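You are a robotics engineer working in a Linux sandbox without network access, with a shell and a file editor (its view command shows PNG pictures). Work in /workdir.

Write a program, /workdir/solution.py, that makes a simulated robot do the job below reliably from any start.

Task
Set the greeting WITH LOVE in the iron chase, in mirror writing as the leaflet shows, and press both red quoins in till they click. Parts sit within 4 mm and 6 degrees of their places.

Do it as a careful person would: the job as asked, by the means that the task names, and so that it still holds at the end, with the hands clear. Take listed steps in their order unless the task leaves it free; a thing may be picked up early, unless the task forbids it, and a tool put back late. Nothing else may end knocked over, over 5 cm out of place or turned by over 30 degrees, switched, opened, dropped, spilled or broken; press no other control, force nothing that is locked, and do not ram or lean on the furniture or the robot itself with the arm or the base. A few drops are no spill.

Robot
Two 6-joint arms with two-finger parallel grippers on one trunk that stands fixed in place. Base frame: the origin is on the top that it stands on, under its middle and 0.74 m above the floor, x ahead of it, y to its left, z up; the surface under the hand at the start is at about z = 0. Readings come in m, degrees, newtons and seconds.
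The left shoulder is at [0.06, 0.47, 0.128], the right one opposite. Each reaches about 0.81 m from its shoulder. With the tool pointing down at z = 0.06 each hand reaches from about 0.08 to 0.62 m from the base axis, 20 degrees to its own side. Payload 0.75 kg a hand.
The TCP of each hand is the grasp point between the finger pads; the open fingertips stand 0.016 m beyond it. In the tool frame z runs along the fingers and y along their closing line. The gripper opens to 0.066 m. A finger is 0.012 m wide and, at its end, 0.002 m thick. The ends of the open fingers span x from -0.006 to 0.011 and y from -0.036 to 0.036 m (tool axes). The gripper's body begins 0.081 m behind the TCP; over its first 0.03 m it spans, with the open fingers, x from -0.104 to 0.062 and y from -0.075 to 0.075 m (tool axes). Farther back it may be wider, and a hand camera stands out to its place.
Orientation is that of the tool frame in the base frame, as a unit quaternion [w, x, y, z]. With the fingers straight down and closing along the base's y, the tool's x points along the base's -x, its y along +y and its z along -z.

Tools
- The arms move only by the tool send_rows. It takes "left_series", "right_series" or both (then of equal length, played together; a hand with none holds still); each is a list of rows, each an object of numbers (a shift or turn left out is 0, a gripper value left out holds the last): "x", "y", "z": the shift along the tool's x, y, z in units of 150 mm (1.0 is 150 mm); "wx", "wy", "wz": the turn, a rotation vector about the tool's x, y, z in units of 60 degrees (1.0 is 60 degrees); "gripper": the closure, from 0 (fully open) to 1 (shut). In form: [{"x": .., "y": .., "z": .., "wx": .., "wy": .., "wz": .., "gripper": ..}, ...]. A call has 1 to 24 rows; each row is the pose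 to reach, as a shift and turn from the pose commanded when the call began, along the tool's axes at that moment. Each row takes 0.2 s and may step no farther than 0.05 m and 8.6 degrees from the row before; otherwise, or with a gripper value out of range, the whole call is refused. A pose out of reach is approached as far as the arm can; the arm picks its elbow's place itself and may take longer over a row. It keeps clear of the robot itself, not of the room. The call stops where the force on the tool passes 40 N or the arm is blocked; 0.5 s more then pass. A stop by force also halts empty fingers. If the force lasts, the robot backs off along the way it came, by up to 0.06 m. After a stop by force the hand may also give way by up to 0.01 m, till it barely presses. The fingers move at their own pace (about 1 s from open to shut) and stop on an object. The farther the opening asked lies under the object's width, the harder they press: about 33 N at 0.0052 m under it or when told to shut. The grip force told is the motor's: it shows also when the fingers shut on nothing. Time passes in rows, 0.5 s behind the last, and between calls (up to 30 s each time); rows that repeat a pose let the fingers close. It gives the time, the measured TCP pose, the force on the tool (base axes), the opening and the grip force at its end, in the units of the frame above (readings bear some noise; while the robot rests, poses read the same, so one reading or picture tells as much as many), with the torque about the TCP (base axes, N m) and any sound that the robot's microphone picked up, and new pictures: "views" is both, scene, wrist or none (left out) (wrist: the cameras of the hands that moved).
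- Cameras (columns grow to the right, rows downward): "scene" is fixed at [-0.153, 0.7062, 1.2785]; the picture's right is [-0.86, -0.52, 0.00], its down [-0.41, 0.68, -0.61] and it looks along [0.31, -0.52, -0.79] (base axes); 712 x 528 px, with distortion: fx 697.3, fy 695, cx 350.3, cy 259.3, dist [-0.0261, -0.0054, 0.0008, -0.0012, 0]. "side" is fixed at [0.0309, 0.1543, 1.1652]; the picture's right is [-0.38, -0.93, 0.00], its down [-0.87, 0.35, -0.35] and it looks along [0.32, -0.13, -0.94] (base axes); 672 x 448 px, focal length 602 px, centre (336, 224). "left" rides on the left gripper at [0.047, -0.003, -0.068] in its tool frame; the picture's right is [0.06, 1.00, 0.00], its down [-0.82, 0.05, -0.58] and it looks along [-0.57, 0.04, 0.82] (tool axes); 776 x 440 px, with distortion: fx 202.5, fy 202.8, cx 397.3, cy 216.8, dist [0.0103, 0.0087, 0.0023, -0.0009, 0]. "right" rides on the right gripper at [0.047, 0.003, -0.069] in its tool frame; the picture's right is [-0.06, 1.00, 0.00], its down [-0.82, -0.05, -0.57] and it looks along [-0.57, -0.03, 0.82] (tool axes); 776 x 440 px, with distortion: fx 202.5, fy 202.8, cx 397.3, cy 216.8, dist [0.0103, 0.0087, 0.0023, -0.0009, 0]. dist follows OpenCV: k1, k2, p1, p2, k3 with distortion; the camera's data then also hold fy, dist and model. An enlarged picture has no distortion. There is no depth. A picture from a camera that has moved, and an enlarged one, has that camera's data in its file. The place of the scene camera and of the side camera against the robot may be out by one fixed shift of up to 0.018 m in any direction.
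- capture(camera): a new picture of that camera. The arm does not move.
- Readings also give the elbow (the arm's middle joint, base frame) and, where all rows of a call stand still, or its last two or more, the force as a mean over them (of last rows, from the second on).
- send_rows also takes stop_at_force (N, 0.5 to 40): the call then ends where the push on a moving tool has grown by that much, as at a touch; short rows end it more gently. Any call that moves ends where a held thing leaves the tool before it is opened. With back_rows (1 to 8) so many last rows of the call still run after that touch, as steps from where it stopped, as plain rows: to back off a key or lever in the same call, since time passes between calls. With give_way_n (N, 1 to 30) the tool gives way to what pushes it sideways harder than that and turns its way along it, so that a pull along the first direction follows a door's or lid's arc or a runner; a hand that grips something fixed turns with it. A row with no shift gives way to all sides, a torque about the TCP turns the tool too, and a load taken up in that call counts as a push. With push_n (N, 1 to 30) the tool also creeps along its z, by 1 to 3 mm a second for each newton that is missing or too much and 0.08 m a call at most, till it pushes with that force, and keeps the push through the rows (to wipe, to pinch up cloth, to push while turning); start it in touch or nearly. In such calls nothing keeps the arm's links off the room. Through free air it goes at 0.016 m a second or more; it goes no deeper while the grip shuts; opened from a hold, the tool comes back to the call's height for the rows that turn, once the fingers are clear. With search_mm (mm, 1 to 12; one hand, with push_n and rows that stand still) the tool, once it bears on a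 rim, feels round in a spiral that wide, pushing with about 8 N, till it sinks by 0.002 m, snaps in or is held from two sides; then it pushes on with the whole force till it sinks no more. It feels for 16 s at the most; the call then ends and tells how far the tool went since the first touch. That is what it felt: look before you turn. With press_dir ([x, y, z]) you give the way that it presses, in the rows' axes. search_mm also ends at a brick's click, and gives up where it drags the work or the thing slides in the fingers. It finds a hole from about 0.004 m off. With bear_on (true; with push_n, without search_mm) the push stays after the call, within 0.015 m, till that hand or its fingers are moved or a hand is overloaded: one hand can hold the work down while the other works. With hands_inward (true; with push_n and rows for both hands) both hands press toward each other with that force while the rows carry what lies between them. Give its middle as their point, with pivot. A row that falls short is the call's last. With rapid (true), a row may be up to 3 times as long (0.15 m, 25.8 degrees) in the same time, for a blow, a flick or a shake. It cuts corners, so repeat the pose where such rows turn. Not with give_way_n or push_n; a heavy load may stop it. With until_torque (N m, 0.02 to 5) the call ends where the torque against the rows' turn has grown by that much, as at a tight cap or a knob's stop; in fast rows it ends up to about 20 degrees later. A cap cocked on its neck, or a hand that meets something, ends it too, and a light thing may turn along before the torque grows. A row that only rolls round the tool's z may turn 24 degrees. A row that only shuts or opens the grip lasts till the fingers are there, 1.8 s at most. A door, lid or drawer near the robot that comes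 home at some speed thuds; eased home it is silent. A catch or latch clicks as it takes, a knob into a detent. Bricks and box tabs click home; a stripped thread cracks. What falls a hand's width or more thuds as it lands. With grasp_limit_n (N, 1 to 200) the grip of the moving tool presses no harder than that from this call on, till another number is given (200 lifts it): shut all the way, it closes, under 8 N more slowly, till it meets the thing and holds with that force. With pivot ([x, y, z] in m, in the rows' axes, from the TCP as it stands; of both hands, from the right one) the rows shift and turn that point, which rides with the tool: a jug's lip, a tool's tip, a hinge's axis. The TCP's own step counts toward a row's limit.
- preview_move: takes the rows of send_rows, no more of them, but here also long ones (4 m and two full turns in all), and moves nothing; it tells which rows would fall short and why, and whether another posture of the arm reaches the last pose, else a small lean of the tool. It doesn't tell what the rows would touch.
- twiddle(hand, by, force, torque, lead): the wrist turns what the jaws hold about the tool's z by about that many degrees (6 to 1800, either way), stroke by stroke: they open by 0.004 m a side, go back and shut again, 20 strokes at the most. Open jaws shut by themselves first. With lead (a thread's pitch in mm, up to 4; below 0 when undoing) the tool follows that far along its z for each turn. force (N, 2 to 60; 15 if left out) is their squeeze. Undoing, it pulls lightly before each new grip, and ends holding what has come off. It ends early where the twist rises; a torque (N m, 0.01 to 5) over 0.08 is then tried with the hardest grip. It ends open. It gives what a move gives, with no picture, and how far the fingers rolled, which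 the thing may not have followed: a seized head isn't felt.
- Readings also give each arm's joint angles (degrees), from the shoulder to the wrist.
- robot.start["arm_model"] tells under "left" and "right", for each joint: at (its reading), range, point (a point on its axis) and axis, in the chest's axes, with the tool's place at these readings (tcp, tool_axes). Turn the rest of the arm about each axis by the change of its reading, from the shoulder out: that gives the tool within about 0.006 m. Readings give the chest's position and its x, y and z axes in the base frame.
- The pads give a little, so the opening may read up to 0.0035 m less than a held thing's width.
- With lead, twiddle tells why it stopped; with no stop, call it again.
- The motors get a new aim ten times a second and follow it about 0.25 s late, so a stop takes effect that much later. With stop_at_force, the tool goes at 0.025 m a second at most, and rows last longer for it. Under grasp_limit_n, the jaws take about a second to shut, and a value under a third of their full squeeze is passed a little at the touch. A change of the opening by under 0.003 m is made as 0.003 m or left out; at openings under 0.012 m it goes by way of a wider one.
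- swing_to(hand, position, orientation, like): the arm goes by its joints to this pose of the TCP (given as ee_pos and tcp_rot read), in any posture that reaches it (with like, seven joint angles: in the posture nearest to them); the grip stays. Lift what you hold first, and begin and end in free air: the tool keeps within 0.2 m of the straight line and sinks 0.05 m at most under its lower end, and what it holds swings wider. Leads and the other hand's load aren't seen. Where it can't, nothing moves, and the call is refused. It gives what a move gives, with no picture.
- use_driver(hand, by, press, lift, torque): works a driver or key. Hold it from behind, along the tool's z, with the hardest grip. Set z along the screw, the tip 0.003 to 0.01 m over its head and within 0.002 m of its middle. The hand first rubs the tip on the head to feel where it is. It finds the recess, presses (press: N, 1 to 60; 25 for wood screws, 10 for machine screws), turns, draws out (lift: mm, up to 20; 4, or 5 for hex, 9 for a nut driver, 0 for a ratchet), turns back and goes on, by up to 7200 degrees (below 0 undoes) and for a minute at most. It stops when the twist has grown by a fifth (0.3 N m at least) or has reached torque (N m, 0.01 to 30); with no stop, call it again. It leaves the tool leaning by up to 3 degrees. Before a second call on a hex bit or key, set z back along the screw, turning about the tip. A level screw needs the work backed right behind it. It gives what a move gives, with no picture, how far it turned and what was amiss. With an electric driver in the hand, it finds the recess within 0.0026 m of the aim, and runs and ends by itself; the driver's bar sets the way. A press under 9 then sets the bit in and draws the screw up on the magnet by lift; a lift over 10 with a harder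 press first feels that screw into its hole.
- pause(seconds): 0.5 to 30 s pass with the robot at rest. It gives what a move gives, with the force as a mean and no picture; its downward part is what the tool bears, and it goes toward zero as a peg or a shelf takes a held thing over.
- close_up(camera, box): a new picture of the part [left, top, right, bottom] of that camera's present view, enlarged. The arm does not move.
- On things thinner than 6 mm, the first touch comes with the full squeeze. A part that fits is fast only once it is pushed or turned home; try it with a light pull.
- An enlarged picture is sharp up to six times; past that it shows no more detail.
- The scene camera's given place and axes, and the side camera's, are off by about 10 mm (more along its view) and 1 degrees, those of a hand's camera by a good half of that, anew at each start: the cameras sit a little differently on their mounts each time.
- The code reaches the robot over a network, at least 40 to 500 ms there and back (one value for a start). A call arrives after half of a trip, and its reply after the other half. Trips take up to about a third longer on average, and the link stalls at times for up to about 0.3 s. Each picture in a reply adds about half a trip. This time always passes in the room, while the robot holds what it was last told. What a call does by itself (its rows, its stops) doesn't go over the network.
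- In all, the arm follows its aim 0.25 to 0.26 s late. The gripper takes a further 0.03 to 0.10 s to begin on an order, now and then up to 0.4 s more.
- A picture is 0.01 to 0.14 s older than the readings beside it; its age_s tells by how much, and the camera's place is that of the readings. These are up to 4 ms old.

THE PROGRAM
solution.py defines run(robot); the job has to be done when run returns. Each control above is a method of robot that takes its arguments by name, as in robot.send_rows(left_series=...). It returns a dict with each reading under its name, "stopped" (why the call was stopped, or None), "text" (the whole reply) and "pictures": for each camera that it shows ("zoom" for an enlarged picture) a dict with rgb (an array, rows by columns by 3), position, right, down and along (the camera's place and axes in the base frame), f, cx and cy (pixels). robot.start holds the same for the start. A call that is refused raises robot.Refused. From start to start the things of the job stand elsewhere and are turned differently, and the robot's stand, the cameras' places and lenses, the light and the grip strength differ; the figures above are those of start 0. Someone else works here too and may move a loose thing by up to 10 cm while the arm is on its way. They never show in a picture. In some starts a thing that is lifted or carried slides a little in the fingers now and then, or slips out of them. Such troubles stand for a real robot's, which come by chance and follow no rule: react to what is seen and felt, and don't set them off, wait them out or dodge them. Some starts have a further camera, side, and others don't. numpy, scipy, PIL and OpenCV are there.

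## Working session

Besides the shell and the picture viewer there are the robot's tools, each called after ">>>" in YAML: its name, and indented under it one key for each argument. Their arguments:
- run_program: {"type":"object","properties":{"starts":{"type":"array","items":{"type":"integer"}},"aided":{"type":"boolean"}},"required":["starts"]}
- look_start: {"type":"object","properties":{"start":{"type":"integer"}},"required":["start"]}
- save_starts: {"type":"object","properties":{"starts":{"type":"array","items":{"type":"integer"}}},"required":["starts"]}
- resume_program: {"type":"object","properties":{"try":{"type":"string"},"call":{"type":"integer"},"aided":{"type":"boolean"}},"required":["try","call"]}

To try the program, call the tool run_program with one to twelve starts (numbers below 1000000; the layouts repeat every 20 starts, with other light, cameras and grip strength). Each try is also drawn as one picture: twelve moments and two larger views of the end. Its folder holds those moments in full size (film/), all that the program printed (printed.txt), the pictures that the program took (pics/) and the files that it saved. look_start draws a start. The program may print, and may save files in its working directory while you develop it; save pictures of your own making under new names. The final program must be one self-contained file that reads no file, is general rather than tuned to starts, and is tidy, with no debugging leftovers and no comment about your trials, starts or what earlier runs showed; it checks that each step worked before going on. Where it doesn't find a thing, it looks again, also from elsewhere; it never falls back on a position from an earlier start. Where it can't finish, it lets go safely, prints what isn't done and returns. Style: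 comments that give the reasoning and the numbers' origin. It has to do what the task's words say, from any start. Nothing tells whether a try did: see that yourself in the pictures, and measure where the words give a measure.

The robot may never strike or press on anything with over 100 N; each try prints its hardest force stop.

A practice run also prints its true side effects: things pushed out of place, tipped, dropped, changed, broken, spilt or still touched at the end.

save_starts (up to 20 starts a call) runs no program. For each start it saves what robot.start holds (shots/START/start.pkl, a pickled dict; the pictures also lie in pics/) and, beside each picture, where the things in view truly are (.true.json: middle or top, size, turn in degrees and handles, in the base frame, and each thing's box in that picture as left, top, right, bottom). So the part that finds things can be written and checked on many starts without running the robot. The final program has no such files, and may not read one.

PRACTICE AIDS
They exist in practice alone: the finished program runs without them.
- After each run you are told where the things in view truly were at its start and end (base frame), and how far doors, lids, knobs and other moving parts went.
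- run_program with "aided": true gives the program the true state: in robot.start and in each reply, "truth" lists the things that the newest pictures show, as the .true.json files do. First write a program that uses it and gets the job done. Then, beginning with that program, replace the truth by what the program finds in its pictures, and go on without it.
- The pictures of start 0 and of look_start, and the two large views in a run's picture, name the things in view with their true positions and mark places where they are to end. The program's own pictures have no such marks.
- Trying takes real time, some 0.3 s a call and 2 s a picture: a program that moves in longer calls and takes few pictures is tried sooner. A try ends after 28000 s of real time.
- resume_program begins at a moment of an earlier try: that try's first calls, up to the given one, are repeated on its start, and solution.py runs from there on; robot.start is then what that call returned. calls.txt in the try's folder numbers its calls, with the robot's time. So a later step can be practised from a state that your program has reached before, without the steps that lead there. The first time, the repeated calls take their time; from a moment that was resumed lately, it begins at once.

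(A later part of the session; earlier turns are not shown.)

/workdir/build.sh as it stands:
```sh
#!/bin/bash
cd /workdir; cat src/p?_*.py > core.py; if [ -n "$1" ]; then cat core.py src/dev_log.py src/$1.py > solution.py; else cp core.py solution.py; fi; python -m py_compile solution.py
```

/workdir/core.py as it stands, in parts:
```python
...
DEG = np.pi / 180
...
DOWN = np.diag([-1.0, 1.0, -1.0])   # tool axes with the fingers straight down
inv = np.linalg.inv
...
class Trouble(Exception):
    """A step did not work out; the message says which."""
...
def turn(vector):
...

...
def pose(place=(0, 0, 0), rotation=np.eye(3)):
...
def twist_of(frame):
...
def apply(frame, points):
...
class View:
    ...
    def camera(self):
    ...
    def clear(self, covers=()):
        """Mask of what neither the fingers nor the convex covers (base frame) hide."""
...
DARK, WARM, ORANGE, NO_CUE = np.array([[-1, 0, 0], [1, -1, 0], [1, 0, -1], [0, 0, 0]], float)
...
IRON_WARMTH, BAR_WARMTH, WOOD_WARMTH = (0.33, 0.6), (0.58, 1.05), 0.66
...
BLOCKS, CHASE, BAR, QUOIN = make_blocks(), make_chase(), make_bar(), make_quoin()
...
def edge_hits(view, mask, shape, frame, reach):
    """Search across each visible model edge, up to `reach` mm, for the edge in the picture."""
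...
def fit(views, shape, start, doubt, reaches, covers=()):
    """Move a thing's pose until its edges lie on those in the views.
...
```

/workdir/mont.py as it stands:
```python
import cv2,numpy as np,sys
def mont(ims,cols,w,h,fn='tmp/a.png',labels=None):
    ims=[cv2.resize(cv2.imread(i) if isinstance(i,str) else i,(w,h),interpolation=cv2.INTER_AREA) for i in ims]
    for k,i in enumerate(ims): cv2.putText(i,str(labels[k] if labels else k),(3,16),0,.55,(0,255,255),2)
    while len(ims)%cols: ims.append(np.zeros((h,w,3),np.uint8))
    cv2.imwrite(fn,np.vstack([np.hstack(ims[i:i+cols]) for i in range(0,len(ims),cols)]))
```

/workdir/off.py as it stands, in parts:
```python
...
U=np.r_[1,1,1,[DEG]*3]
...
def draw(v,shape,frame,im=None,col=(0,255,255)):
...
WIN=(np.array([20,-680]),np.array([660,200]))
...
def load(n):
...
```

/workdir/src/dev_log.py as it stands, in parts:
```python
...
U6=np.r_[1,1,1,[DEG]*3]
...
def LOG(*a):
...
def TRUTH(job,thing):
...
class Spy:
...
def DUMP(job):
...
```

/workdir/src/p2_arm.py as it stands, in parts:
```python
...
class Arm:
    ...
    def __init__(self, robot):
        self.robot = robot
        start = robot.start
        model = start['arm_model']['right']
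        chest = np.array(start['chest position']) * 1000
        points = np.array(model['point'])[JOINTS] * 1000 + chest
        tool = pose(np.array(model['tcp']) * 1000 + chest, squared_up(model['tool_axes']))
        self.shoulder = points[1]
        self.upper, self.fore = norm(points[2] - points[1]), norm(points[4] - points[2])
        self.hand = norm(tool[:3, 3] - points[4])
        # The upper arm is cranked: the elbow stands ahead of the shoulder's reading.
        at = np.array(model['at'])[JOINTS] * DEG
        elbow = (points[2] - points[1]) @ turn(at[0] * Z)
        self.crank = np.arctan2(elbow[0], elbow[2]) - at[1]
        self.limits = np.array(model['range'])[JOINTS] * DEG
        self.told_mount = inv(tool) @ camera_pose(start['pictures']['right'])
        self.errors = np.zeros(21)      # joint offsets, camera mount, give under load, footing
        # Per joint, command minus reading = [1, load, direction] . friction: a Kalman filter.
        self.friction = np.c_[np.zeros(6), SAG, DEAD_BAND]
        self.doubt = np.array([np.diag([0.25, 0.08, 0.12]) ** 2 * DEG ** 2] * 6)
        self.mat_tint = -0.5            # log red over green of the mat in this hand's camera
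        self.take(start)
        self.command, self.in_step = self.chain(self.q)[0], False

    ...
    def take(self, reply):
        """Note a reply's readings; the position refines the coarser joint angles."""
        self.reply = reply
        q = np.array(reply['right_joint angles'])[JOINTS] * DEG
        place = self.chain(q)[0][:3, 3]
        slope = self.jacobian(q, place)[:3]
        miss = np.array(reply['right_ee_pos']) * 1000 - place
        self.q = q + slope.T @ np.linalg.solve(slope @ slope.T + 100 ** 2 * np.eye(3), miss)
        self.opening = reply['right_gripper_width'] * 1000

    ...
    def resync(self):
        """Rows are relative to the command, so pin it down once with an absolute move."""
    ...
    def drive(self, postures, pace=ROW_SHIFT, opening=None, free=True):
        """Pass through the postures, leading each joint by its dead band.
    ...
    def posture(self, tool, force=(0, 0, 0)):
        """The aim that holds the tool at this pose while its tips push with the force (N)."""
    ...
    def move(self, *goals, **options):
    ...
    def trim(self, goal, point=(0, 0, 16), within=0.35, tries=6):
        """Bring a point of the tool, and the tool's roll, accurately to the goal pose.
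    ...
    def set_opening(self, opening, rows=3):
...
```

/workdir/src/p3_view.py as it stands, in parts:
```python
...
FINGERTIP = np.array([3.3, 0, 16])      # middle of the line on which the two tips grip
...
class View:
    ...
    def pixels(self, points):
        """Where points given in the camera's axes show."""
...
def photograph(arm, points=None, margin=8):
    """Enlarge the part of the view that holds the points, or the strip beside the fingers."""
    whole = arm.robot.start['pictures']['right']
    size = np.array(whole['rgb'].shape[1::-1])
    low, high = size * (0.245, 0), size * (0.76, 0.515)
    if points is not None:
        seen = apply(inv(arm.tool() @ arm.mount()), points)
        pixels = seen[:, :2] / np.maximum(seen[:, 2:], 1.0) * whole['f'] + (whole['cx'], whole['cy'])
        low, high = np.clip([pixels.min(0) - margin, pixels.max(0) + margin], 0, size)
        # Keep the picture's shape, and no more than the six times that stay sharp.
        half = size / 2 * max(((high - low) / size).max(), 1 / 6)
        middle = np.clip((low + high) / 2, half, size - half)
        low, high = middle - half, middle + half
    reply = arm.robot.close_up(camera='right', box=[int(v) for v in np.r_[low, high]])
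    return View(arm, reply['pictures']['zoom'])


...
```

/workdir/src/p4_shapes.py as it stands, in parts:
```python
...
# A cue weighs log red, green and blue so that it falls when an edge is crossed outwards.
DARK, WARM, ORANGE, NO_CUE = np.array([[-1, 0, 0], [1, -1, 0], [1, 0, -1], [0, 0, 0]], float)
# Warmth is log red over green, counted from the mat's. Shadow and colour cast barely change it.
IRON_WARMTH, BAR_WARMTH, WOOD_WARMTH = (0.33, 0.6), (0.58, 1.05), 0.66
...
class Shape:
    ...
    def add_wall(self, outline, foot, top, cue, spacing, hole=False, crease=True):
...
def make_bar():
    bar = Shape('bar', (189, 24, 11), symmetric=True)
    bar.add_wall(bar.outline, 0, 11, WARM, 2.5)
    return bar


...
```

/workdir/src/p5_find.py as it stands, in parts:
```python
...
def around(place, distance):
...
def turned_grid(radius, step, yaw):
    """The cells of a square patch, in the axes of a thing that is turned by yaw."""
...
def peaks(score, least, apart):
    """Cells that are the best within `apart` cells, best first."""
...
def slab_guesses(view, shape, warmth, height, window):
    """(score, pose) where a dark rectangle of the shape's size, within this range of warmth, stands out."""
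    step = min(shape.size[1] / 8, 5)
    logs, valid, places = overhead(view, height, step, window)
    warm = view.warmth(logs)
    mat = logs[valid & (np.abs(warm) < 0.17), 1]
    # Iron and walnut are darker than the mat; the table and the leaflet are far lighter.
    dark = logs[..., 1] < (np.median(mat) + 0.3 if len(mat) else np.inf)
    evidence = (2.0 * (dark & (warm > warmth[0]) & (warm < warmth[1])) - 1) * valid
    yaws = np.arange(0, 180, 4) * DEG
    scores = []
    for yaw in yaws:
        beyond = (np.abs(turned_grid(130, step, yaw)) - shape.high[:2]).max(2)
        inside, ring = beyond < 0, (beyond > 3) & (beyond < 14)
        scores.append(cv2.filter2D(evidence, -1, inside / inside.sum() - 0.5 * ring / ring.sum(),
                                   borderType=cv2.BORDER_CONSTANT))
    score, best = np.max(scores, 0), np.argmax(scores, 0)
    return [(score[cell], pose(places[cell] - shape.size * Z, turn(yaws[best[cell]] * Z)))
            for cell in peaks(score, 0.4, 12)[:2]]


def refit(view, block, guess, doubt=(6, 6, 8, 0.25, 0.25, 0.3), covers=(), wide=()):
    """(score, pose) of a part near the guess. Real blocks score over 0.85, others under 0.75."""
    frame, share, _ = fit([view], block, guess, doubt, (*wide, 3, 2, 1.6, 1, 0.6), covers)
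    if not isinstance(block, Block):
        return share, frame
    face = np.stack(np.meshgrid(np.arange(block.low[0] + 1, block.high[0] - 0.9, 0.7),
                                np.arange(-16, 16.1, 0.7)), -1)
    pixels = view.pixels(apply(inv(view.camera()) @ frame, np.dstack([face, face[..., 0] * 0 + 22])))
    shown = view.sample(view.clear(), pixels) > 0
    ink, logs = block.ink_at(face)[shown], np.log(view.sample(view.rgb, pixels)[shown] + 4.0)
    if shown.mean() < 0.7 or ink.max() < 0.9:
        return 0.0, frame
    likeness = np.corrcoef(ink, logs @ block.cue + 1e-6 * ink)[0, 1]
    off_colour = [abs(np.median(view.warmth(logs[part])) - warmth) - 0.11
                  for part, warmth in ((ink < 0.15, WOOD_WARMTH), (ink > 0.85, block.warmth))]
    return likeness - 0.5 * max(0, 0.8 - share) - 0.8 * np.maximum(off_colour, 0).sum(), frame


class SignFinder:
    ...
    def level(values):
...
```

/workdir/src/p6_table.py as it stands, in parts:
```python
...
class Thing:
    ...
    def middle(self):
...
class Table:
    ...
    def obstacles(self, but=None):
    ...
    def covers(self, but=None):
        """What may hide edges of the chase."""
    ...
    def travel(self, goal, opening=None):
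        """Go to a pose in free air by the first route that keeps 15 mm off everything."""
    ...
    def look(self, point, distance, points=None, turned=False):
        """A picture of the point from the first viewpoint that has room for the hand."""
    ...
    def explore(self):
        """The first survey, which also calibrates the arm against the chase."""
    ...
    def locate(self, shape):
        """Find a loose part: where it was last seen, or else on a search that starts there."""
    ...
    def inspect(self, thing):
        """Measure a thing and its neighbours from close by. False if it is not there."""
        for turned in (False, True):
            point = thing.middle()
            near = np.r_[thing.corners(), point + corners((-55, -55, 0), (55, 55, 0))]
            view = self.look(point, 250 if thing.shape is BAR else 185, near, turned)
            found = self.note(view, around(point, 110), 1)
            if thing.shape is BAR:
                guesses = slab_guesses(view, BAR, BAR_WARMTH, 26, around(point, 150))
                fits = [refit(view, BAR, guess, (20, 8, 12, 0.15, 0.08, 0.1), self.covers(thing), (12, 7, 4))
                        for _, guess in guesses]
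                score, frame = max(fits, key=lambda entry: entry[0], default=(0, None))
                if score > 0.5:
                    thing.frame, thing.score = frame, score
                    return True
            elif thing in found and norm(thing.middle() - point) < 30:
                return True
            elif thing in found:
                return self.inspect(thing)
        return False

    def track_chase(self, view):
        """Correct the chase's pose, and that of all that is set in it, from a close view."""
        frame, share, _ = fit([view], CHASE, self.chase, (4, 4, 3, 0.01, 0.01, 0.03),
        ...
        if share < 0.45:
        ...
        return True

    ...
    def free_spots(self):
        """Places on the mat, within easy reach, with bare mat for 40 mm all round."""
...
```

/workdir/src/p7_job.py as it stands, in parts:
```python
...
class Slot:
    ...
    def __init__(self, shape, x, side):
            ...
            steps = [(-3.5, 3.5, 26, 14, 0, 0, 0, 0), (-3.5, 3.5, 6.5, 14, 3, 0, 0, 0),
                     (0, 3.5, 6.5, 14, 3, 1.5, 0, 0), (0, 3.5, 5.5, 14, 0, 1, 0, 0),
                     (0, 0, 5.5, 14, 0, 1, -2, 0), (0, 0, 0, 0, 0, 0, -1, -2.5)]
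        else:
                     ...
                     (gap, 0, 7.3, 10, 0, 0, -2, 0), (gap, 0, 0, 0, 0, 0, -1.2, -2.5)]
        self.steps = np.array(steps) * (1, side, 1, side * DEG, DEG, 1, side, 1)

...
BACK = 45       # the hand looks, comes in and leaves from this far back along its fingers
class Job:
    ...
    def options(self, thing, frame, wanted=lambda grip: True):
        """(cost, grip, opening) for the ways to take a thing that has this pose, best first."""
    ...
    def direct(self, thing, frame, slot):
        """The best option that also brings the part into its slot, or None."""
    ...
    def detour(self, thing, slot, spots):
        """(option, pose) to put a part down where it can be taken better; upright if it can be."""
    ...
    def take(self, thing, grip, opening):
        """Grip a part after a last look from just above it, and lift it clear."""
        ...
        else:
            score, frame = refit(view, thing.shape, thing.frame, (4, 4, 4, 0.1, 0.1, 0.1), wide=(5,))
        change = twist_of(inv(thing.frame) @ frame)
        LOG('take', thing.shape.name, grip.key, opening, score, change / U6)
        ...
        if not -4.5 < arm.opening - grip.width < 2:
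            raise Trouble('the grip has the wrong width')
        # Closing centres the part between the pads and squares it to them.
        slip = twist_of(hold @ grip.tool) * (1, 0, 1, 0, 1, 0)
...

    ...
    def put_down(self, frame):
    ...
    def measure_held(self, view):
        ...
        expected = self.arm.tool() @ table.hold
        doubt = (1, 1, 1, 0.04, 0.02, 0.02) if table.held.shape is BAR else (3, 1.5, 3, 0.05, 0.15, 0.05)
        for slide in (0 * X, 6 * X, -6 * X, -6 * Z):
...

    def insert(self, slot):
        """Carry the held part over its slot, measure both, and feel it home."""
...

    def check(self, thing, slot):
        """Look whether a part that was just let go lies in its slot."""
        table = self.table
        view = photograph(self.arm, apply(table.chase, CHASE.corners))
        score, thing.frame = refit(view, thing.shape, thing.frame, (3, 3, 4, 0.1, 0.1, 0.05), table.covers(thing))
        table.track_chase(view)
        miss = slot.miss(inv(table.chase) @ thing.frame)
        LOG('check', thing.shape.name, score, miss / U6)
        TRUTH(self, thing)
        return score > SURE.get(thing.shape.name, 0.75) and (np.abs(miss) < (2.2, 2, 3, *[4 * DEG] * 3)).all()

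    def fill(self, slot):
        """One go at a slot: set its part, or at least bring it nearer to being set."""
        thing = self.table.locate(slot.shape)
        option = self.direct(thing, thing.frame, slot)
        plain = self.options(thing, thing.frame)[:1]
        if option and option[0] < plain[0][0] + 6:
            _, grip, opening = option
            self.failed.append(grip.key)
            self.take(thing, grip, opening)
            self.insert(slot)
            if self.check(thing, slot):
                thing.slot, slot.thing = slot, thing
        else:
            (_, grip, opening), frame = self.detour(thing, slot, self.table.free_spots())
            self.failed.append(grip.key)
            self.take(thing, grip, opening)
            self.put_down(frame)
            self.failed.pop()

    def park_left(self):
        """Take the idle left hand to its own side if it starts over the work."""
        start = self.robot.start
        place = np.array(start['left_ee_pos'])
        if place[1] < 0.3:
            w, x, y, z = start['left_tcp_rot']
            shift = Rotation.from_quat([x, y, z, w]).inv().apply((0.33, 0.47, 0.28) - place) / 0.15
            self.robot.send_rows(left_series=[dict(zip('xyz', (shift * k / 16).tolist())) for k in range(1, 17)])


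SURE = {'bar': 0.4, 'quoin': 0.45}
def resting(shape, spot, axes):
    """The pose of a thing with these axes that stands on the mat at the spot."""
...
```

View /workdir/tmp/a.png

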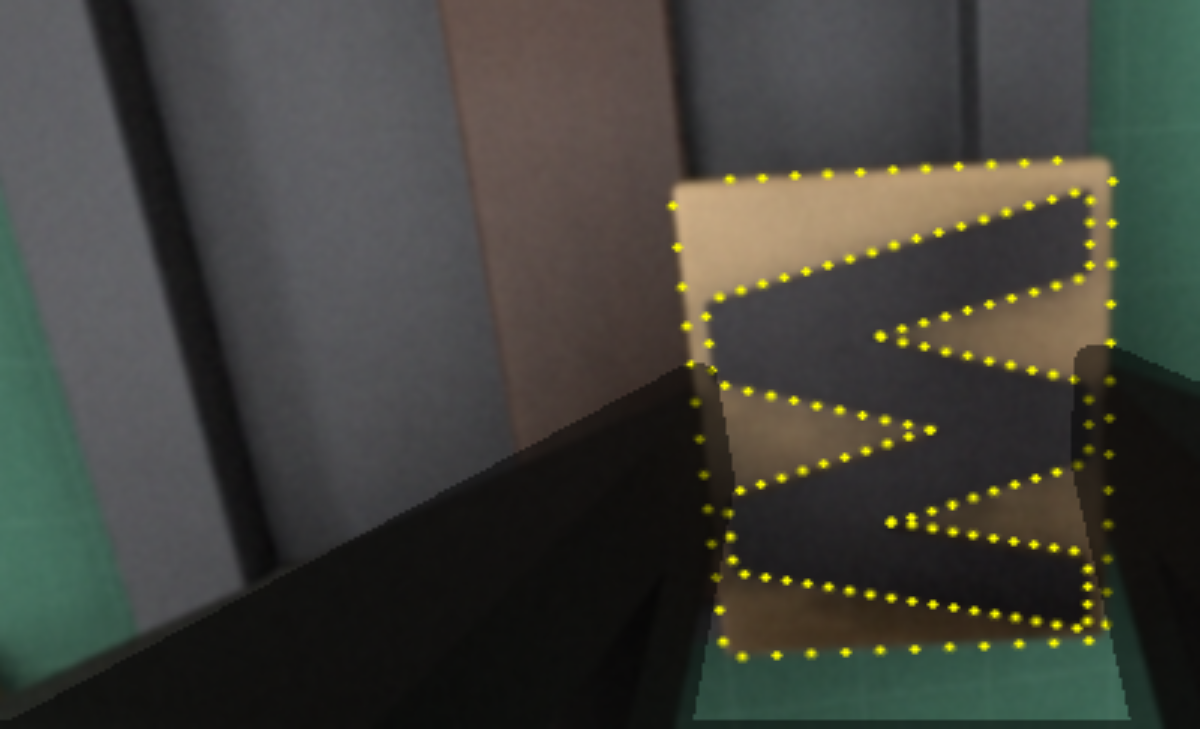

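```bash
cd /workdir; python - <<'E'
s=open('src/p5_find.py').read()
s=s.replace('''    likeness = np.corrcoef(ink, logs @ block.cue + 1e-6 * ink)[0, 1]
''','''    # Under the hand's shadow a black letter shows better by its lack of the wood's colour.
    cues = (DARK, -ORANGE) if block.cue is DARK else (block.cue,)
    likeness = max(np.corrcoef(ink, logs @ cue + 1e-6 * ink)[0, 1] for cue in cues)
''')
open('src/p5_find.py','w').write(s)

s=open('src/p3_view.py').read()
s=s.replace('''        low, high = np.clip([pixels.min(0) - margin, pixels.max(0) + margin], 0, size)
''','''        # Farther down and out, the picture shows little but the gripper.
        low, high = np.clip([pixels.min(0) - margin, pixels.max(0) + margin], size * (0.19, 0), size * (0.81, 0.62))
''')
open('src/p3_view.py','w').write(s)

s=open('src/p2_arm.py').read()
s=s.replace('''        self.take(start)
''','''        self.clicks = 0
        self.take(start)
''')
s=s.replace('''        self.reply = reply
''','''        self.reply = reply
        self.clicks += 'click' in reply['text'].lower()
''')
open('src/p2_arm.py','w').write(s)

s=open('src/p6_table.py').read()
a=s.index("            if thing.shape is BAR:\n                guesses"); b=s.index("            elif thing in found and norm")
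s=s[:a]+'''            if thing.shape is BAR:
                if self.measure_bar(thing, view):
                    return True
'''+s[b:]
s=s.replace('''    def track_chase(''','''    def measure_bar(self, bar, view):
        """A narrow bar's slope is hard to see, so it counts as level unless that fits worse."""
        fits = []
        for _, guess in slab_guesses(view, BAR, BAR_WARMTH, 26, around(bar.middle(), 150)):
            score, frame = refit(view, BAR, guess, (20, 8, 12, 0.003, 0.003, 0.1), wide=(12, 7, 4))
            tilted = refit(view, BAR, frame, (5, 3, 8, 0.2, 0.1, 0.05))
            fits += [(score, frame), (tilted[0] - 0.12, tilted[1])]
        score, frame = max(fits, key=lambda entry: entry[0], default=(0, None))
        LOG('bar fits', [round(float(f[0]), 2) for f in fits])
        if score > 0.62:
            bar.frame, bar.score = frame, score
        return score > 0.62

    def track_chase(''')
open('src/p6_table.py','w').write(s)

s=open('src/p7_job.py').read()
s=s.replace('''(0, 3.5, 5.5, 14, 0, 1, 0, 0),
                     (0, 0, 5.5, 14, 0, 1, -2, 0), (0, 0, 0, 0, 0, 0, -1, -2.5)]''','''(0, 3.5, 4.6, 14, -0.5, 1, 0, -2),
                     (0, 0, 4.2, 14, -0.3, 1, -2.5, -1), (0, 0, 0, 0, 0, 0, -1, -2.5)]''')
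s=s.replace('''            score, frame = refit(view, thing.shape, thing.frame, (4, 4, 4, 0.1, 0.1, 0.1), wide=(5,))
''','''            # From here only one end of the bar shows, which tells little of its length or slope.
            doubt = (0.5, 4, 0.5, 0.02, 0.002, 0.05) if thing.shape is BAR else (4, 4, 4, 0.1, 0.1, 0.1)
            score, frame = refit(view, thing.shape, thing.frame, doubt, wide=(5,))
''')
s=s.replace("(1, 1, 1, 0.04, 0.02, 0.02)","(1, 1, 0.5, 0.04, 0.005, 0.02)")
s=s.replace('''            raise Trouble('the grip has the wrong width')
''','''            arm.set_opening(opening)
            raise Trouble('the grip has the wrong width')
''')
a=s.index("    def check(self"); b=s.index("    def park_left")
s=s[:a]+'''    def check(self, thing, slot):
        """Look whether a part that was just let go lies in its slot."""
        table = self.table
        if thing.shape is BAR:
            view = table.look(thing.middle(), 250, apply(table.chase, CHASE.corners))
            seen = table.measure_bar(thing, view)
        else:
            view = photograph(self.arm, apply(table.chase, CHASE.corners))
            score, thing.frame = refit(view, thing.shape, thing.frame, (3, 3, 4, 0.1, 0.1, 0.05), table.covers(thing))
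            seen = score > SURE.get(thing.shape.name, 0.75)
            LOG('score', score)
        table.track_chase(view)
        miss = slot.miss(inv(table.chase) @ thing.frame)
        LOG('check', thing.shape.name, seen, miss / U6)
        TRUTH(self, thing)
        return seen and (np.abs(miss) < slot.allowed).all()

    def press(self, slot):
        """Push a quoin down with shut fingers, harder and harder until it clicks."""
        arm, table, quoin = self.arm, self.table, slot.thing
        top = table.chase[:3, :3], apply(quoin.frame, QUOIN.size * Z)
        tools = [pose(top[1], top[0] @ turn(quarter * np.pi / 2 * Z) @ turn(pitch * DEG * Y) @ DOWN) @ pose(-FINGERTIP)
                 for pitch in (0, 15, -15, 30, -30) for quarter in range(4)]
        tool = next((tool for tool in tools if (self.fits(tool, 0, table.obstacles(quoin)) or 0) > 2), None)
        if tool is None:
            raise Trouble('no room to press it')
        table.travel(pose(BACK * Z) @ tool, 0)
        arm.move(pose(8 * Z) @ tool, pace=10)
        arm.trim(pose(8 * Z) @ tool, within=0.6, tries=3)
        clicks = arm.clicks
        for force in (2, 6, 10, 15, 20, 25, 30, 35):
            arm.drive([arm.posture(tool, (0, 0, -force))], pace=3, free=False)
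            LOG('press', force, apply(inv(table.chase) @ arm.tool(), FINGERTIP), arm.reply['right_force'])
            if arm.clicks > clicks:
                break
        arm.drive([arm.q], free=False)
        arm.move(pose(BACK * Z) @ tool, pace=10, free=False)
        arm.set_opening(66)
        self.check(quoin, slot)

    def fill(self, slot):
        """One go at a slot: set its part, or at least bring it nearer to being set."""
        thing = self.table.locate(slot.shape)
        option = self.direct(thing, thing.frame, slot)
        plain = self.options(thing, thing.frame)[:1]
        if option and option[0] < plain[0][0] + 6:
            _, grip, opening = option
            self.failed.append(grip.key)
            self.take(thing, grip, opening)
            self.insert(slot)
            if self.check(thing, slot):
                thing.slot, slot.thing = slot, thing
        else:
            (_, grip, opening), frame = self.detour(thing, slot, self.table.free_spots())
            self.failed.append(grip.key)
            self.take(thing, grip, opening)
            self.put_down(frame)
            self.failed.pop()

    def recover(self):
        """After a mishap: get the hand clear, empty and in step with its command again."""
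        arm, table = self.arm, self.table
        if table.held:
            arm.set_opening(0)
            if arm.opening < 10:
                table.covers()
                table.held = None
        if apply(arm.tool(), FINGERTIP)[2] < 70:
            arm.move(pose(BACK * Z) @ arm.tool(), pace=10, free=False)
        if not arm.in_step:
            arm.resync()
        if table.held:
            thing = table.held
            for spot, yaw in itertools.product(table.free_spots(), np.arange(0, 360, 30) * DEG):
                frame = resting(thing.shape, spot, turn(yaw * Z))
                if (self.fits(frame @ inv(table.hold), arm.opening + 11, table.obstacles()) or 0) > 3:
                    return self.put_down(frame)

'''+s[b:]
s=s.replace('''        self.steps = np.array(steps)''','''        self.allowed = np.array([2.2, 2, 12 if shape is QUOIN else 3, 4 * DEG, 4 * DEG, 4 * DEG])
        if shape is BAR:
            self.allowed = np.array([1.8, 1.1, 3, 6 * DEG, 2 * DEG, 0.8 * DEG])
        self.steps = np.array(steps)''')
open('src/p7_job.py','w').write(s)
E
cat > src/dev_a.py <<'E'
def run(robot):
    job=Job(Spy(robot))
    try:
        job.park_left(); job.arm.resync(); job.table.explore()
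        LOG('explored',[(t.shape.name,round(float(t.score),2)) for t in job.table.things])
        for slot in job.slots:
            job.failed=[]
            for k in range(5):
                try: job.fill(slot)
                except Trouble as e:
                    LOG('TROUBLE',slot.shape.name,e); job.recover()
                if slot.thing: break
            else: break
            if slot.shape is QUOIN: job.press(slot)
    except Exception: LOG(traceback.format_exc()); print(traceback.format_exc()[-600:])
    DUMP(job)
E
./build.sh dev_a
```

```text
(no output)
```

>>> run_program:
  starts: [2]
  aided: true

```text
start 2: the program ran to its end; ended at 235 s after 125 calls; force stops 0; side effects: none; picture: runs/013_start2/film.png
truly, at the start (base frame, m): iron chase middle [0.35, -0.217, 0.017], turned -90.0 degrees; wooden spacing bar middle [0.485, -0.217, 0.023], turned -90.0 degrees; letter o block middle [0.307, -0.076, 0.021], turned -55.0 degrees; letter t block middle [0.258, -0.142, 0.021], turned -81.0 degrees; heart block middle [0.368, 0.082, 0.016], turned 98.0 degrees; letter w block middle [0.535, -0.22, 0.021], turned -161.0 degrees; letter e block middle [0.223, -0.033, 0.021], turned 180.0 degrees; letter v block middle [0.25, -0.334, 0.021], turned 18.0 degrees; letter h block middle [0.187, -0.188, 0.017], turned 99.0 degrees; letter l block middle [0.295, -0.394, 0.021], turned -144.0 degrees; hexagon block middle [0.435, -0.486, 0.021], turned 172.0 degrees; letter i block middle [0.586, -0.479, 0.012], turned 169.0 degrees; red spring quoin middle [0.478, -0.403, 0.019], turned -80.0 degrees; red spring quoin middle [0.527, -0.479, 0.019], turned -13.0 degrees; brown spacer strip middle [0.455, 0.387,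 0.021], turned -90.0 degrees; teal front cover middle [0.428, 0.582, 0.024], turned -90.0 degrees
truly, at the end (base frame, m): iron chase middle [0.35, -0.217, 0.017], turned -90.0 degrees; wooden spacing bar middle [0.351, -0.217, 0.026], turned -90.0 degrees; letter o block middle [0.307, -0.076, 0.021], turned -55.0 degrees; letter t block middle [0.258, -0.142, 0.021], turned -81.0 degrees; heart block middle [0.368, 0.082, 0.016], turned 98.0 degrees; letter w block middle [0.535, -0.22, 0.021], turned -161.0 degrees; letter e block middle [0.223, -0.033, 0.021], turned 180.0 degrees; letter v block middle [0.25, -0.334, 0.021], turned 18.0 degrees; letter h block middle [0.186, -0.188, 0.017], turned 99.0 degrees; letter l block middle [0.295, -0.394, 0.021], turned -144.0 degrees; hexagon block middle [0.435, -0.486, 0.021], turned 172.0 degrees; letter i block middle [0.586, -0.479, 0.012], turned 169.0 degrees; red spring quoin middle [0.478, -0.403, 0.019], turned -80.0 degrees; red spring quoin middle [0.527, -0.479, 0.019], turned -13.0 degrees; green project board middle [0.38, -0.217, 0.009], turned -90.0 degrees; letter f block middle [0.344, -0.377, 0.021], turned -88.0 degrees
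```

```bash
cd /workdir; cat runs/013_start2/log.txt | cut -c1-400| head -60; cat > show.py <<'E'
from off import *
arm,V,D=load(sys.argv[1]); K=[n for n in V if int(sys.argv[2])<=n<=int(sys.argv[3])][:16]; print(K)
c=3 if len(K)>4 else 2
mont([V[n].fn for n in K],c,1500//c,850//c,labels=K)
E
python show.py 13 36 70
```

```text
[35] explored [('L', 0.99), ('F', 0.98), ('V', 0.98), ('H', 0.97), ('hexagon', 0.95), ('bar', 1.35), ('quoin', 0.95), ('O', 0.98), ('W', 0.98), ('E', 0.99), ('T', 0.97), ('K', 0.97), ('N', 0.98), ('quoin', 0.87), ('heart', 0.97), ('I', 0.97), ('quoin', 0.93)]
[38] bar fits [0.93, 0.64]
[40] take bar (0, -30, 0) 33.0 0.89 [ 0.04  0.17  0.15 -0.15  0.01 -0.03]
[40]    truth in chase [  0. 135.  14.] yaw 0.0 tilt 0 mine [  1.04 134.62  12.78] 180 0 chase [0.35, -0.217, 0.017] -90.0
[46] gripped 22.6 24.0 [ 0.46 -0.09 -1.26  0.1   0.04  0.06]
[49] held 0.88 [-0.2  -0.39 -0.45  0.04  0.05 -0.18]
[49] chase [ 0.63 -1.03 -0.07  0.38 -0.15 -0.26]
[49]    truth in chase [-1. -1. 45.] yaw 0.0 tilt 14 mine [-0.97 -0.52 44.6 ] 0 14 chase [0.35, -0.217, 0.017] -90.0
[55] in [0.34 0.17 0.9  0.09 0.33 0.01] [0.7, 1.1, -2.0] 
[60] bar fits [0.51, 0.5]
[60] check bar False [-0.03 -0.22  1.84  0.28  0.48  0.01]
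[60]    truth in chase [ 0.  0. 13.] yaw 0.0 tilt 0 mine [ 0.02 -0.24 13.34] 0 1 chase [0.35, -0.217, 0.017] -90.0
[62] bar fits [0.63, 0.53]
[64] take bar (0, 0, 0) 38.0 0.58 [-0.03 -0.11 -0.21  0.01 -0.   -0.14]
[64]    truth in chase [ 0.  0. 13.] yaw 0.0 tilt 0 mine [-1.86  0.16 20.76] 180 0 chase [0.35, -0.217, 0.017] -90.0
[69] gripped 0.0 24.0 [ 0.15 -1.48  1.17 -0.24 -0.16 -0.15]
[70] TROUBLE bar the grip has the wrong width
[73] bar fits [0.67, 0.36]
[76] take bar (2, 0, 0) 38.0 0.64 [ 0.04 -0.78 -0.19 -0.06  0.   -0.04]
[76]    truth in chase [ 0.  0. 13.] yaw 0.0 tilt 0 mine [-1.97  1.14 21.08] 180 0 chase [0.35, -0.217, 0.017] -90.0
[82] gripped 0.0 24.0 [ 1.92 -1.03 -2.14 -0.07 -0.13  0.03]
[83] TROUBLE bar the grip has the wrong width
[87] bar fits [0.63, 0.46]
[89] take bar (0, -15, 0) 38.0 0.58 [-0.   -0.07 -0.06  0.07  0.   -0.33]
[89]    truth in chase [ 0.  0. 13.] yaw 0.0 tilt 0 mine [-1.94  0.37 21.14] 180 0 chase [0.35, -0.217, 0.017] -90.0
[95] gripped 0.0 24.0 [-0.29  0.89 -0.73  0.08  0.1  -0.11]
[96] TROUBLE bar the grip has the wrong width
[99] bar fits [0.62, 0.6]
[102] bar fits [0.63, 0.54]
[105] take bar (0, 15, 0) 38.0 0.66 [ 0.    0.24 -0.27  0.05  0.01  0.28]
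[105]    truth in chase [ 0.  0. 13.] yaw 0.0 tilt 0 mine [ 2.51  0.13 16.37] 180 0 chase [0.35, -0.217, 0.017] -90.0
[111] gripped 22.6 24.0 [ 0.21 -0.11  1.26 -0.03  0.06  0.1 ]
[114] held 0.53 [-0.   -0.32 -0.41 -0.05  0.06 -0.02]
[114] chase [-0.62 -0.55  0.34  0.24 -0.09  0.03]
[114]    truth in chase [-7.  2. 44.] yaw 0.0 tilt 14 mine [-3.64  2.18 46.95] 0 14 chase [0.35, -0.217, 0.017] -90.0
[120] in [ 2.74  0.03  8.98  0.47 -0.17 -0.05] [-5.2, -4.8, 14.7] 
[125] bar fits [0.94, 0.81]
[125] check bar True [ 1.    0.33 15.34 -0.41  0.18  0.03]
[125]    truth in chase [ 0.  1. 17.] yaw 0.0 tilt 24 mine [ 1.02  0.37 26.84] 180 0 chase [0.35, -0.217, 0.017] -90.0
[38, 40, 49, 60, 62, 64]
```

View /workdir/tmp/a.png

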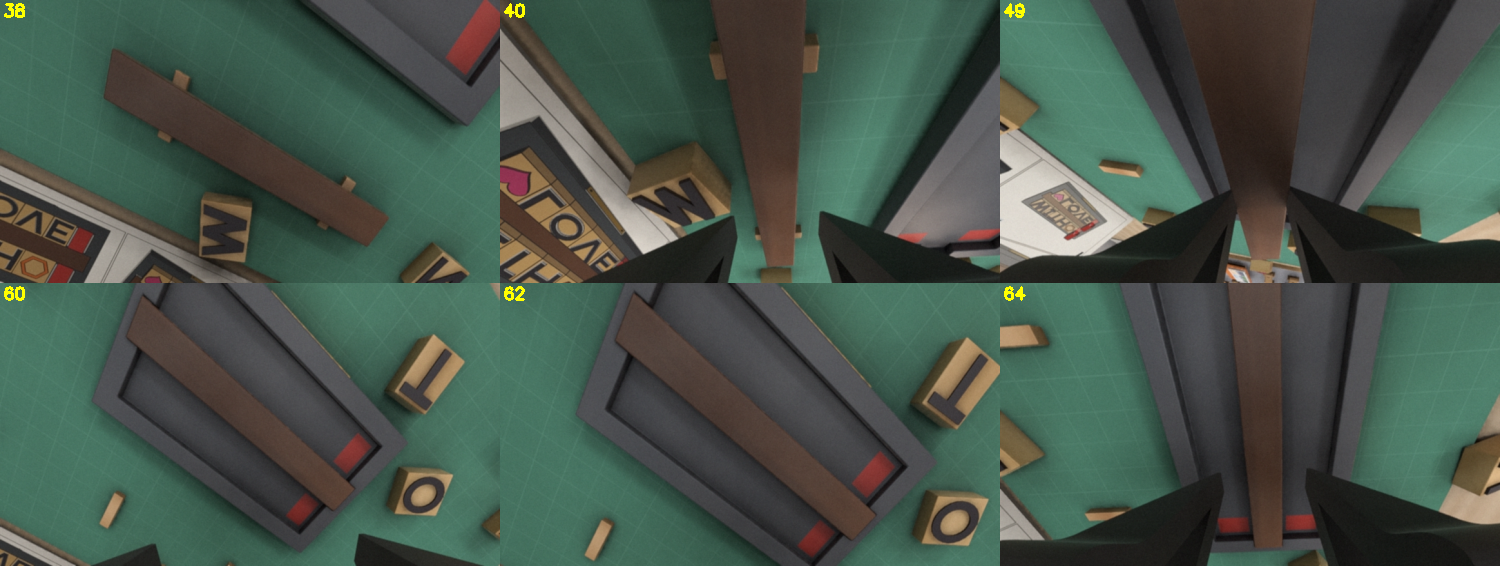

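```bash
cd /workdir; cat > t9.py <<'E'
from off import *
arm,V,D=load(13); ims=[]
for n in (60,62):
    v=V[n]
    for sc,g in slab_guesses(v,BAR,BAR_WARMTH,26,WIN)[:1]:
        print(sc,twist_of(g)/U)
        for r in ((12,),(12,7,4),(12,7,4,3,2,1.6),(12,7,4,3,2,1.6,1,.6)):
            f,sh,_=fit([v],BAR,g,(20,8,12,.003,.003,.1),r); print(r,sh,twist_of(f)/U)
        im=v.rgb[:,:,::-1].copy(); im=np.uint8(np.clip(im*1.8,0,255))
        h=edge_hits(v,v.clear(),BAR,f,3); p=v.pixels(apply(inv(v.camera())@f,h[0])); p+=h[1]*(h[2]-(p*h[1]).sum(1))[:,None]
        draw(v,BAR,f,im)
        for a in p: cv2.circle(im,tuple((a*16).astype(int)),14,(0,0,255),-1,cv2.LINE_AA,4)
        ims.append(im[:,130:630])
mont(ims,2,900,790)
E
python t9.py
```

```text
1.3803476859313837 [ 350. -218.   15.    0.    0.   92.]
(12,) 0.9069767441860465 [ 348.57 -218.48   27.42   -0.06   -0.14   90.68]
(12, 7, 4) 0.6395348837209303 [ 348.46 -217.78   29.22   -0.07   -0.15   90.62]
(12, 7, 4, 3, 2, 1.6) 0.6686046511627907 [ 348.48 -217.81   29.     -0.04   -0.08   90.63]
(12, 7, 4, 3, 2, 1.6, 1, 0.6) 0.686046511627907 [ 349.03 -217.27   29.51   -0.     -0.     90.54]
1.3415742903193975 [ 350. -215.   15.    0.    0.   92.]
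(12,) 0.9127906976744186 [ 348.67 -214.75   24.17   -0.03   -0.08   90.64]
(12, 7, 4) 0.9418604651162791 [ 348.75 -214.45   23.31    0.     -0.06   90.59]
(12, 7, 4, 3, 2, 1.6) 0.9418604651162791 [ 348.74 -214.48   23.28   -0.     -0.04   90.58]
(12, 7, 4, 3, 2, 1.6, 1, 0.6) 0.6046511627906976 [ 349.04 -214.46   24.08   -0.      0.02   90.57]
```

View /workdir/tmp/a.png

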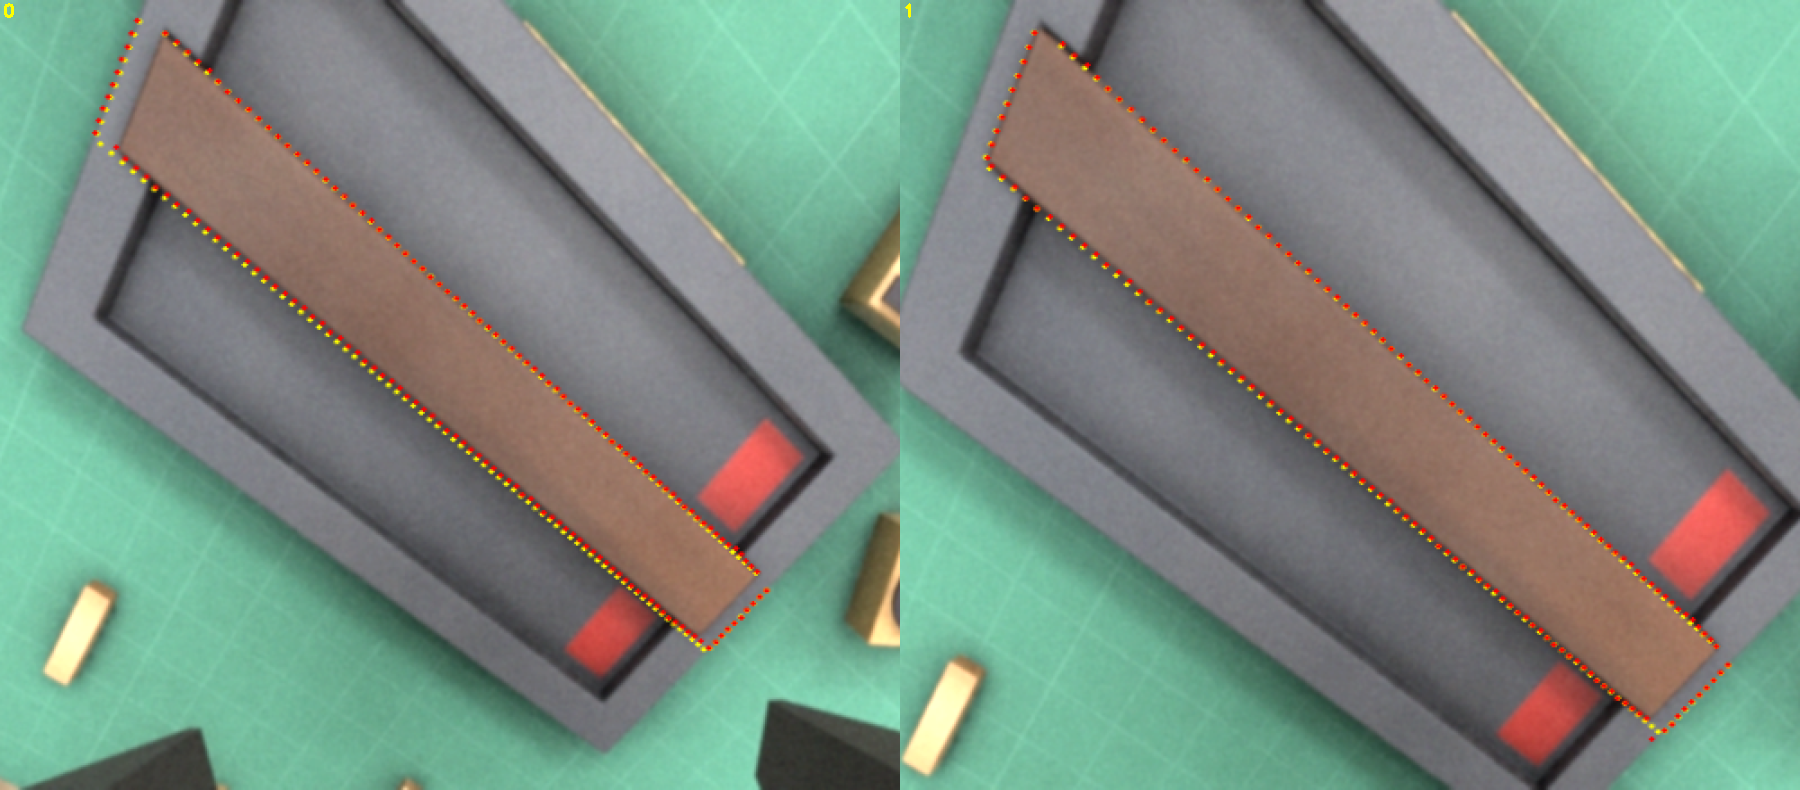

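```bash
cd /workdir; python - <<'E'
s=open('src/p4_shapes.py').read()
s=s.replace("DARK, WARM, ORANGE, NO_CUE = np.array([[-1, 0, 0], [1, -1, 0], [1, 0, -1], [0, 0, 0]], float)","DARK, WARM, ORANGE, YELLOW, NO_CUE = np.array([[-1, 0, 0], [1, -1, 0], [1, 0, -1], [0.5, 0.5, -1], [0, 0, 0]])")
s=s.replace("bar.add_wall(bar.outline, 0, 11, WARM, 2.5)","bar.add_wall(bar.outline, 0, 11, YELLOW, 2.5)      # iron and mat are equally little yellow")
open('src/p4_shapes.py','w').write(s)
s=open('src/p5_find.py').read()
s=s.replace('''        beyond = (np.abs(turned_grid(130, step, yaw)) - shape.high[:2]).max(2)
        inside, ring = beyond < 0, (beyond > 3) & (beyond < 14)
        scores.append(cv2.filter2D(evidence, -1, inside / inside.sum() - 0.5 * ring / ring.sum(),
                                   borderType=cv2.BORDER_CONSTANT))
''','''        beyond = np.abs(turned_grid(130, step, yaw)) - shape.high[:2]
        inside = (beyond < 0).all(2)
        ends, sides = ((beyond[..., k] > 3) & (beyond[..., k] < 14) & (beyond[..., 1 - k] < 0) for k in (0, 1))
        kernel = 0.5 * inside / inside.sum() - 0.25 * ends / ends.sum() - 0.25 * sides / sides.sum()
        scores.append(cv2.filter2D(evidence, -1, kernel, borderType=cv2.BORDER_CONSTANT))
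''').replace("peaks(score, 0.4, 12)[:2]","peaks(score, 0.3, 12)[:2]")
open('src/p5_find.py','w').write(s)
s=open('src/p6_table.py').read()
a=s.index("    def measure_bar"); b=s.index("    def track_chase")
s=s[:a]+'''    def measure_bar(self, bar, view):
        """Needs both ends in view. A narrow bar's slope is hard to see, so it counts as level."""
        for score, guess in slab_guesses(view, BAR, BAR_WARMTH, 26, around(bar.middle(), 150)):
            share, frame = refit(view, BAR, guess, (20, 8, 12, 0.003, 0.003, 0.1), wide=(10, 6))
            LOG('bar fit', score, share)
            if score > 0.7 and share > 0.5:
                bar.frame, bar.score = frame, score
                return True
        return False

'''+s[b:]
open('src/p6_table.py','w').write(s)
s=open('src/p7_job.py').read()
s=s.replace("(0.5, 4, 0.5, 0.02, 0.002, 0.05)","(0.5, 4, 3, 0.02, 0.002, 0.05)").replace("(1, 1, 0.5, 0.04, 0.005, 0.02)","(1, 1, 1.5, 0.04, 0.005, 0.02)")
open('src/p7_job.py','w').write(s)
E
./build.sh dev_a; python - <<'E'
from off import *
arm,V,D=load(13)
for n in list(V)[:7]+[38,60,62,73,87,99,102,125]:
    v=V[n]; G=slab_guesses(v,BAR,BAR_WARMTH,26,WIN)
    if n<20: print(n,'chase',[(round(float(s),2),twist_of(g)[[0,1,5]]/U[[0,1,5]]) for s,g in slab_guesses(v,CHASE,IRON_WARMTH,22,WIN)])
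    for sc,g in G:
        s,f=refit(v,BAR,g,(20,8,12,.003,.003,.1),(),(10,6)); print('   ',n,round(sc,2),round(s,2),twist_of(f)/U)
E
```

```text
3 chase [(0.72, array([ 345., -220.,   92.])), (0.41, array([ 345., -540.,   12.]))]
    3 0.45 0.34 [ 369.33 -500.62   10.97   -0.      0.      7.59]
    3 0.4 0.59 [ 187.9  -241.17   20.58   -0.     -0.     90.47]
5 chase [(0.85, array([ 350., -215.,   92.]))]
    5 0.77 0.93 [ 485.06 -215.57   17.38   -0.01   -0.01   90.66]
    5 0.49 0.38 [ 87.62 -10.48  15.54   0.01  -0.01 131.2 ]
7 chase [(0.44, array([290., 155.,   0.])), (0.3, array([465., 120.,   0.]))]
    7 0.73 0.63 [457.12  52.45  53.18   0.01  -0.03   0.29]
    7 0.63 0.99 [ 487.4  -216.23   13.25   -0.02   -0.02   90.63]
9 chase [(0.48, array([600.,  95.,  92.])), (0.31, array([410., 155.,   0.]))]
    9 0.69 0.56 [460.41  46.1   67.4    0.02   0.01   0.15]
    9 0.53 0.7 [368.44  44.28  69.99   0.02   0.02   0.29]
11 chase [(0.41, array([ 550., -590.,   96.]))]
    11 0.65 0.9 [ 482.53 -214.34   12.46    0.     -0.     90.41]
    11 0.55 0.35 [ 622.24 -156.66    6.59   -0.02    0.02   75.62]
13 chase [(0.68, array([ 350., -220.,   92.])), (0.4, array([ 420., -590.,  100.]))]
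    13 0.91 0.94 [ 483.88 -214.88   14.48    0.     -0.02   90.56]
    13 0.47 0.63 [ 483.86 -135.     12.2    -0.01    0.     90.43]
15 chase [(0.44, array([ 235., -590.,   80.])), (0.43, array([ 345., -215.,   92.]))]
    15 0.49 0.31 [ 364.96 -507.31   -9.77   -0.      0.01    2.9 ]
    15 0.46 0.37 [ 369.69 -506.97  -13.63    0.      0.01    2.74]
    38 0.91 0.89 [ 484.05 -216.17   16.16   -0.02   -0.03   90.4 ]
    60 0.94 0.79 [ 349.07 -217.39   16.27   -0.03   -0.05   90.5 ]
    62 0.92 0.84 [ 348.94 -217.05   16.2    -0.03   -0.05   90.5 ]
    73 0.94 0.83 [ 349.17 -217.09   16.17   -0.04   -0.04   90.48]
    87 0.92 0.81 [ 349.05 -217.12   16.1    -0.04   -0.04   90.44]
    99 0.93 0.84 [ 349.2  -217.2    15.78   -0.04   -0.05   90.44]
    102 0.84 0.96 [ 349.04 -217.54   13.1     0.     -0.01   90.52]
    125 0.96 0.89 [ 349.38 -213.39   30.69   -0.     -0.01   90.46]
```

>>> run_program:
  starts: [2]
  aided: true

```text
start 2: the program ran to its end; ended at 1178 s after 597 calls; force stops 0; side effects: none; picture: runs/014_start2/film.png
truly, at the start (base frame, m): iron chase middle [0.35, -0.217, 0.017], turned -90.0 degrees; wooden spacing bar middle [0.485, -0.217, 0.023], turned -90.0 degrees; letter o block middle [0.307, -0.076, 0.021], turned -55.0 degrees; letter t block middle [0.258, -0.142, 0.021], turned -81.0 degrees; heart block middle [0.368, 0.082, 0.016], turned 98.0 degrees; letter w block middle [0.535, -0.22, 0.021], turned -161.0 degrees; letter e block middle [0.223, -0.033, 0.021], turned 180.0 degrees; letter v block middle [0.25, -0.334, 0.021], turned 18.0 degrees; letter h block middle [0.187, -0.188, 0.017], turned 99.0 degrees; letter l block middle [0.295, -0.394, 0.021], turned -144.0 degrees; hexagon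 block middle [0.435, -0.486, 0.021], turned 172.0 degrees; letter i block middle [0.586, -0.479, 0.012], turned 169.0 degrees; red spring quoin middle [0.478, -0.403, 0.019], turned -80.0 degrees; red spring quoin middle [0.527, -0.479, 0.019], turned -13.0 degrees; brown spacer strip middle [0.455, 0.387, 0.021], turned -90.0 degrees; teal front cover middle [0.428, 0.582, 0.024], turned -90.0 degrees
truly, at the end (base frame, m): iron chase middle [0.35, -0.217, 0.017], turned -90.0 degrees; wooden spacing bar middle [0.35, -0.217, 0.022], turned 90.0 degrees; letter o block middle [0.321, -0.232, 0.028], turned -90.0 degrees; letter t block middle [0.38, -0.234, 0.028], turned -90.0 degrees; heart block middle [0.321, -0.289, 0.028], turned -90.0 degrees; letter w block middle [0.38, -0.284, 0.028], turned -90.0 degrees; letter e block middle [0.321, -0.167, 0.028], turned -90.0 degrees; letter v block middle [0.321, -0.197, 0.028], turned -90.0 degrees; letter h block middle [0.38, -0.204, 0.028], turned 90.0 degrees; letter l block middle [0.321, -0.262, 0.028], turned -90.0 degrees; hexagon block middle [0.38, -0.171, 0.028], turned -90.0 degrees; letter i block middle [0.38, -0.256, 0.028], turned 90.0 degrees; red spring quoin middle [0.321, -0.141, 0.027], turned -89.0 degrees; red spring quoin middle [0.379, -0.14, 0.029], turned -90.0 degrees; brown spacer strip middle [0.455, 0.387, 0.021], turned -90.0 degrees; letter f block middle [0.344, -0.377, 0.021], turned -88.0 degrees
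```

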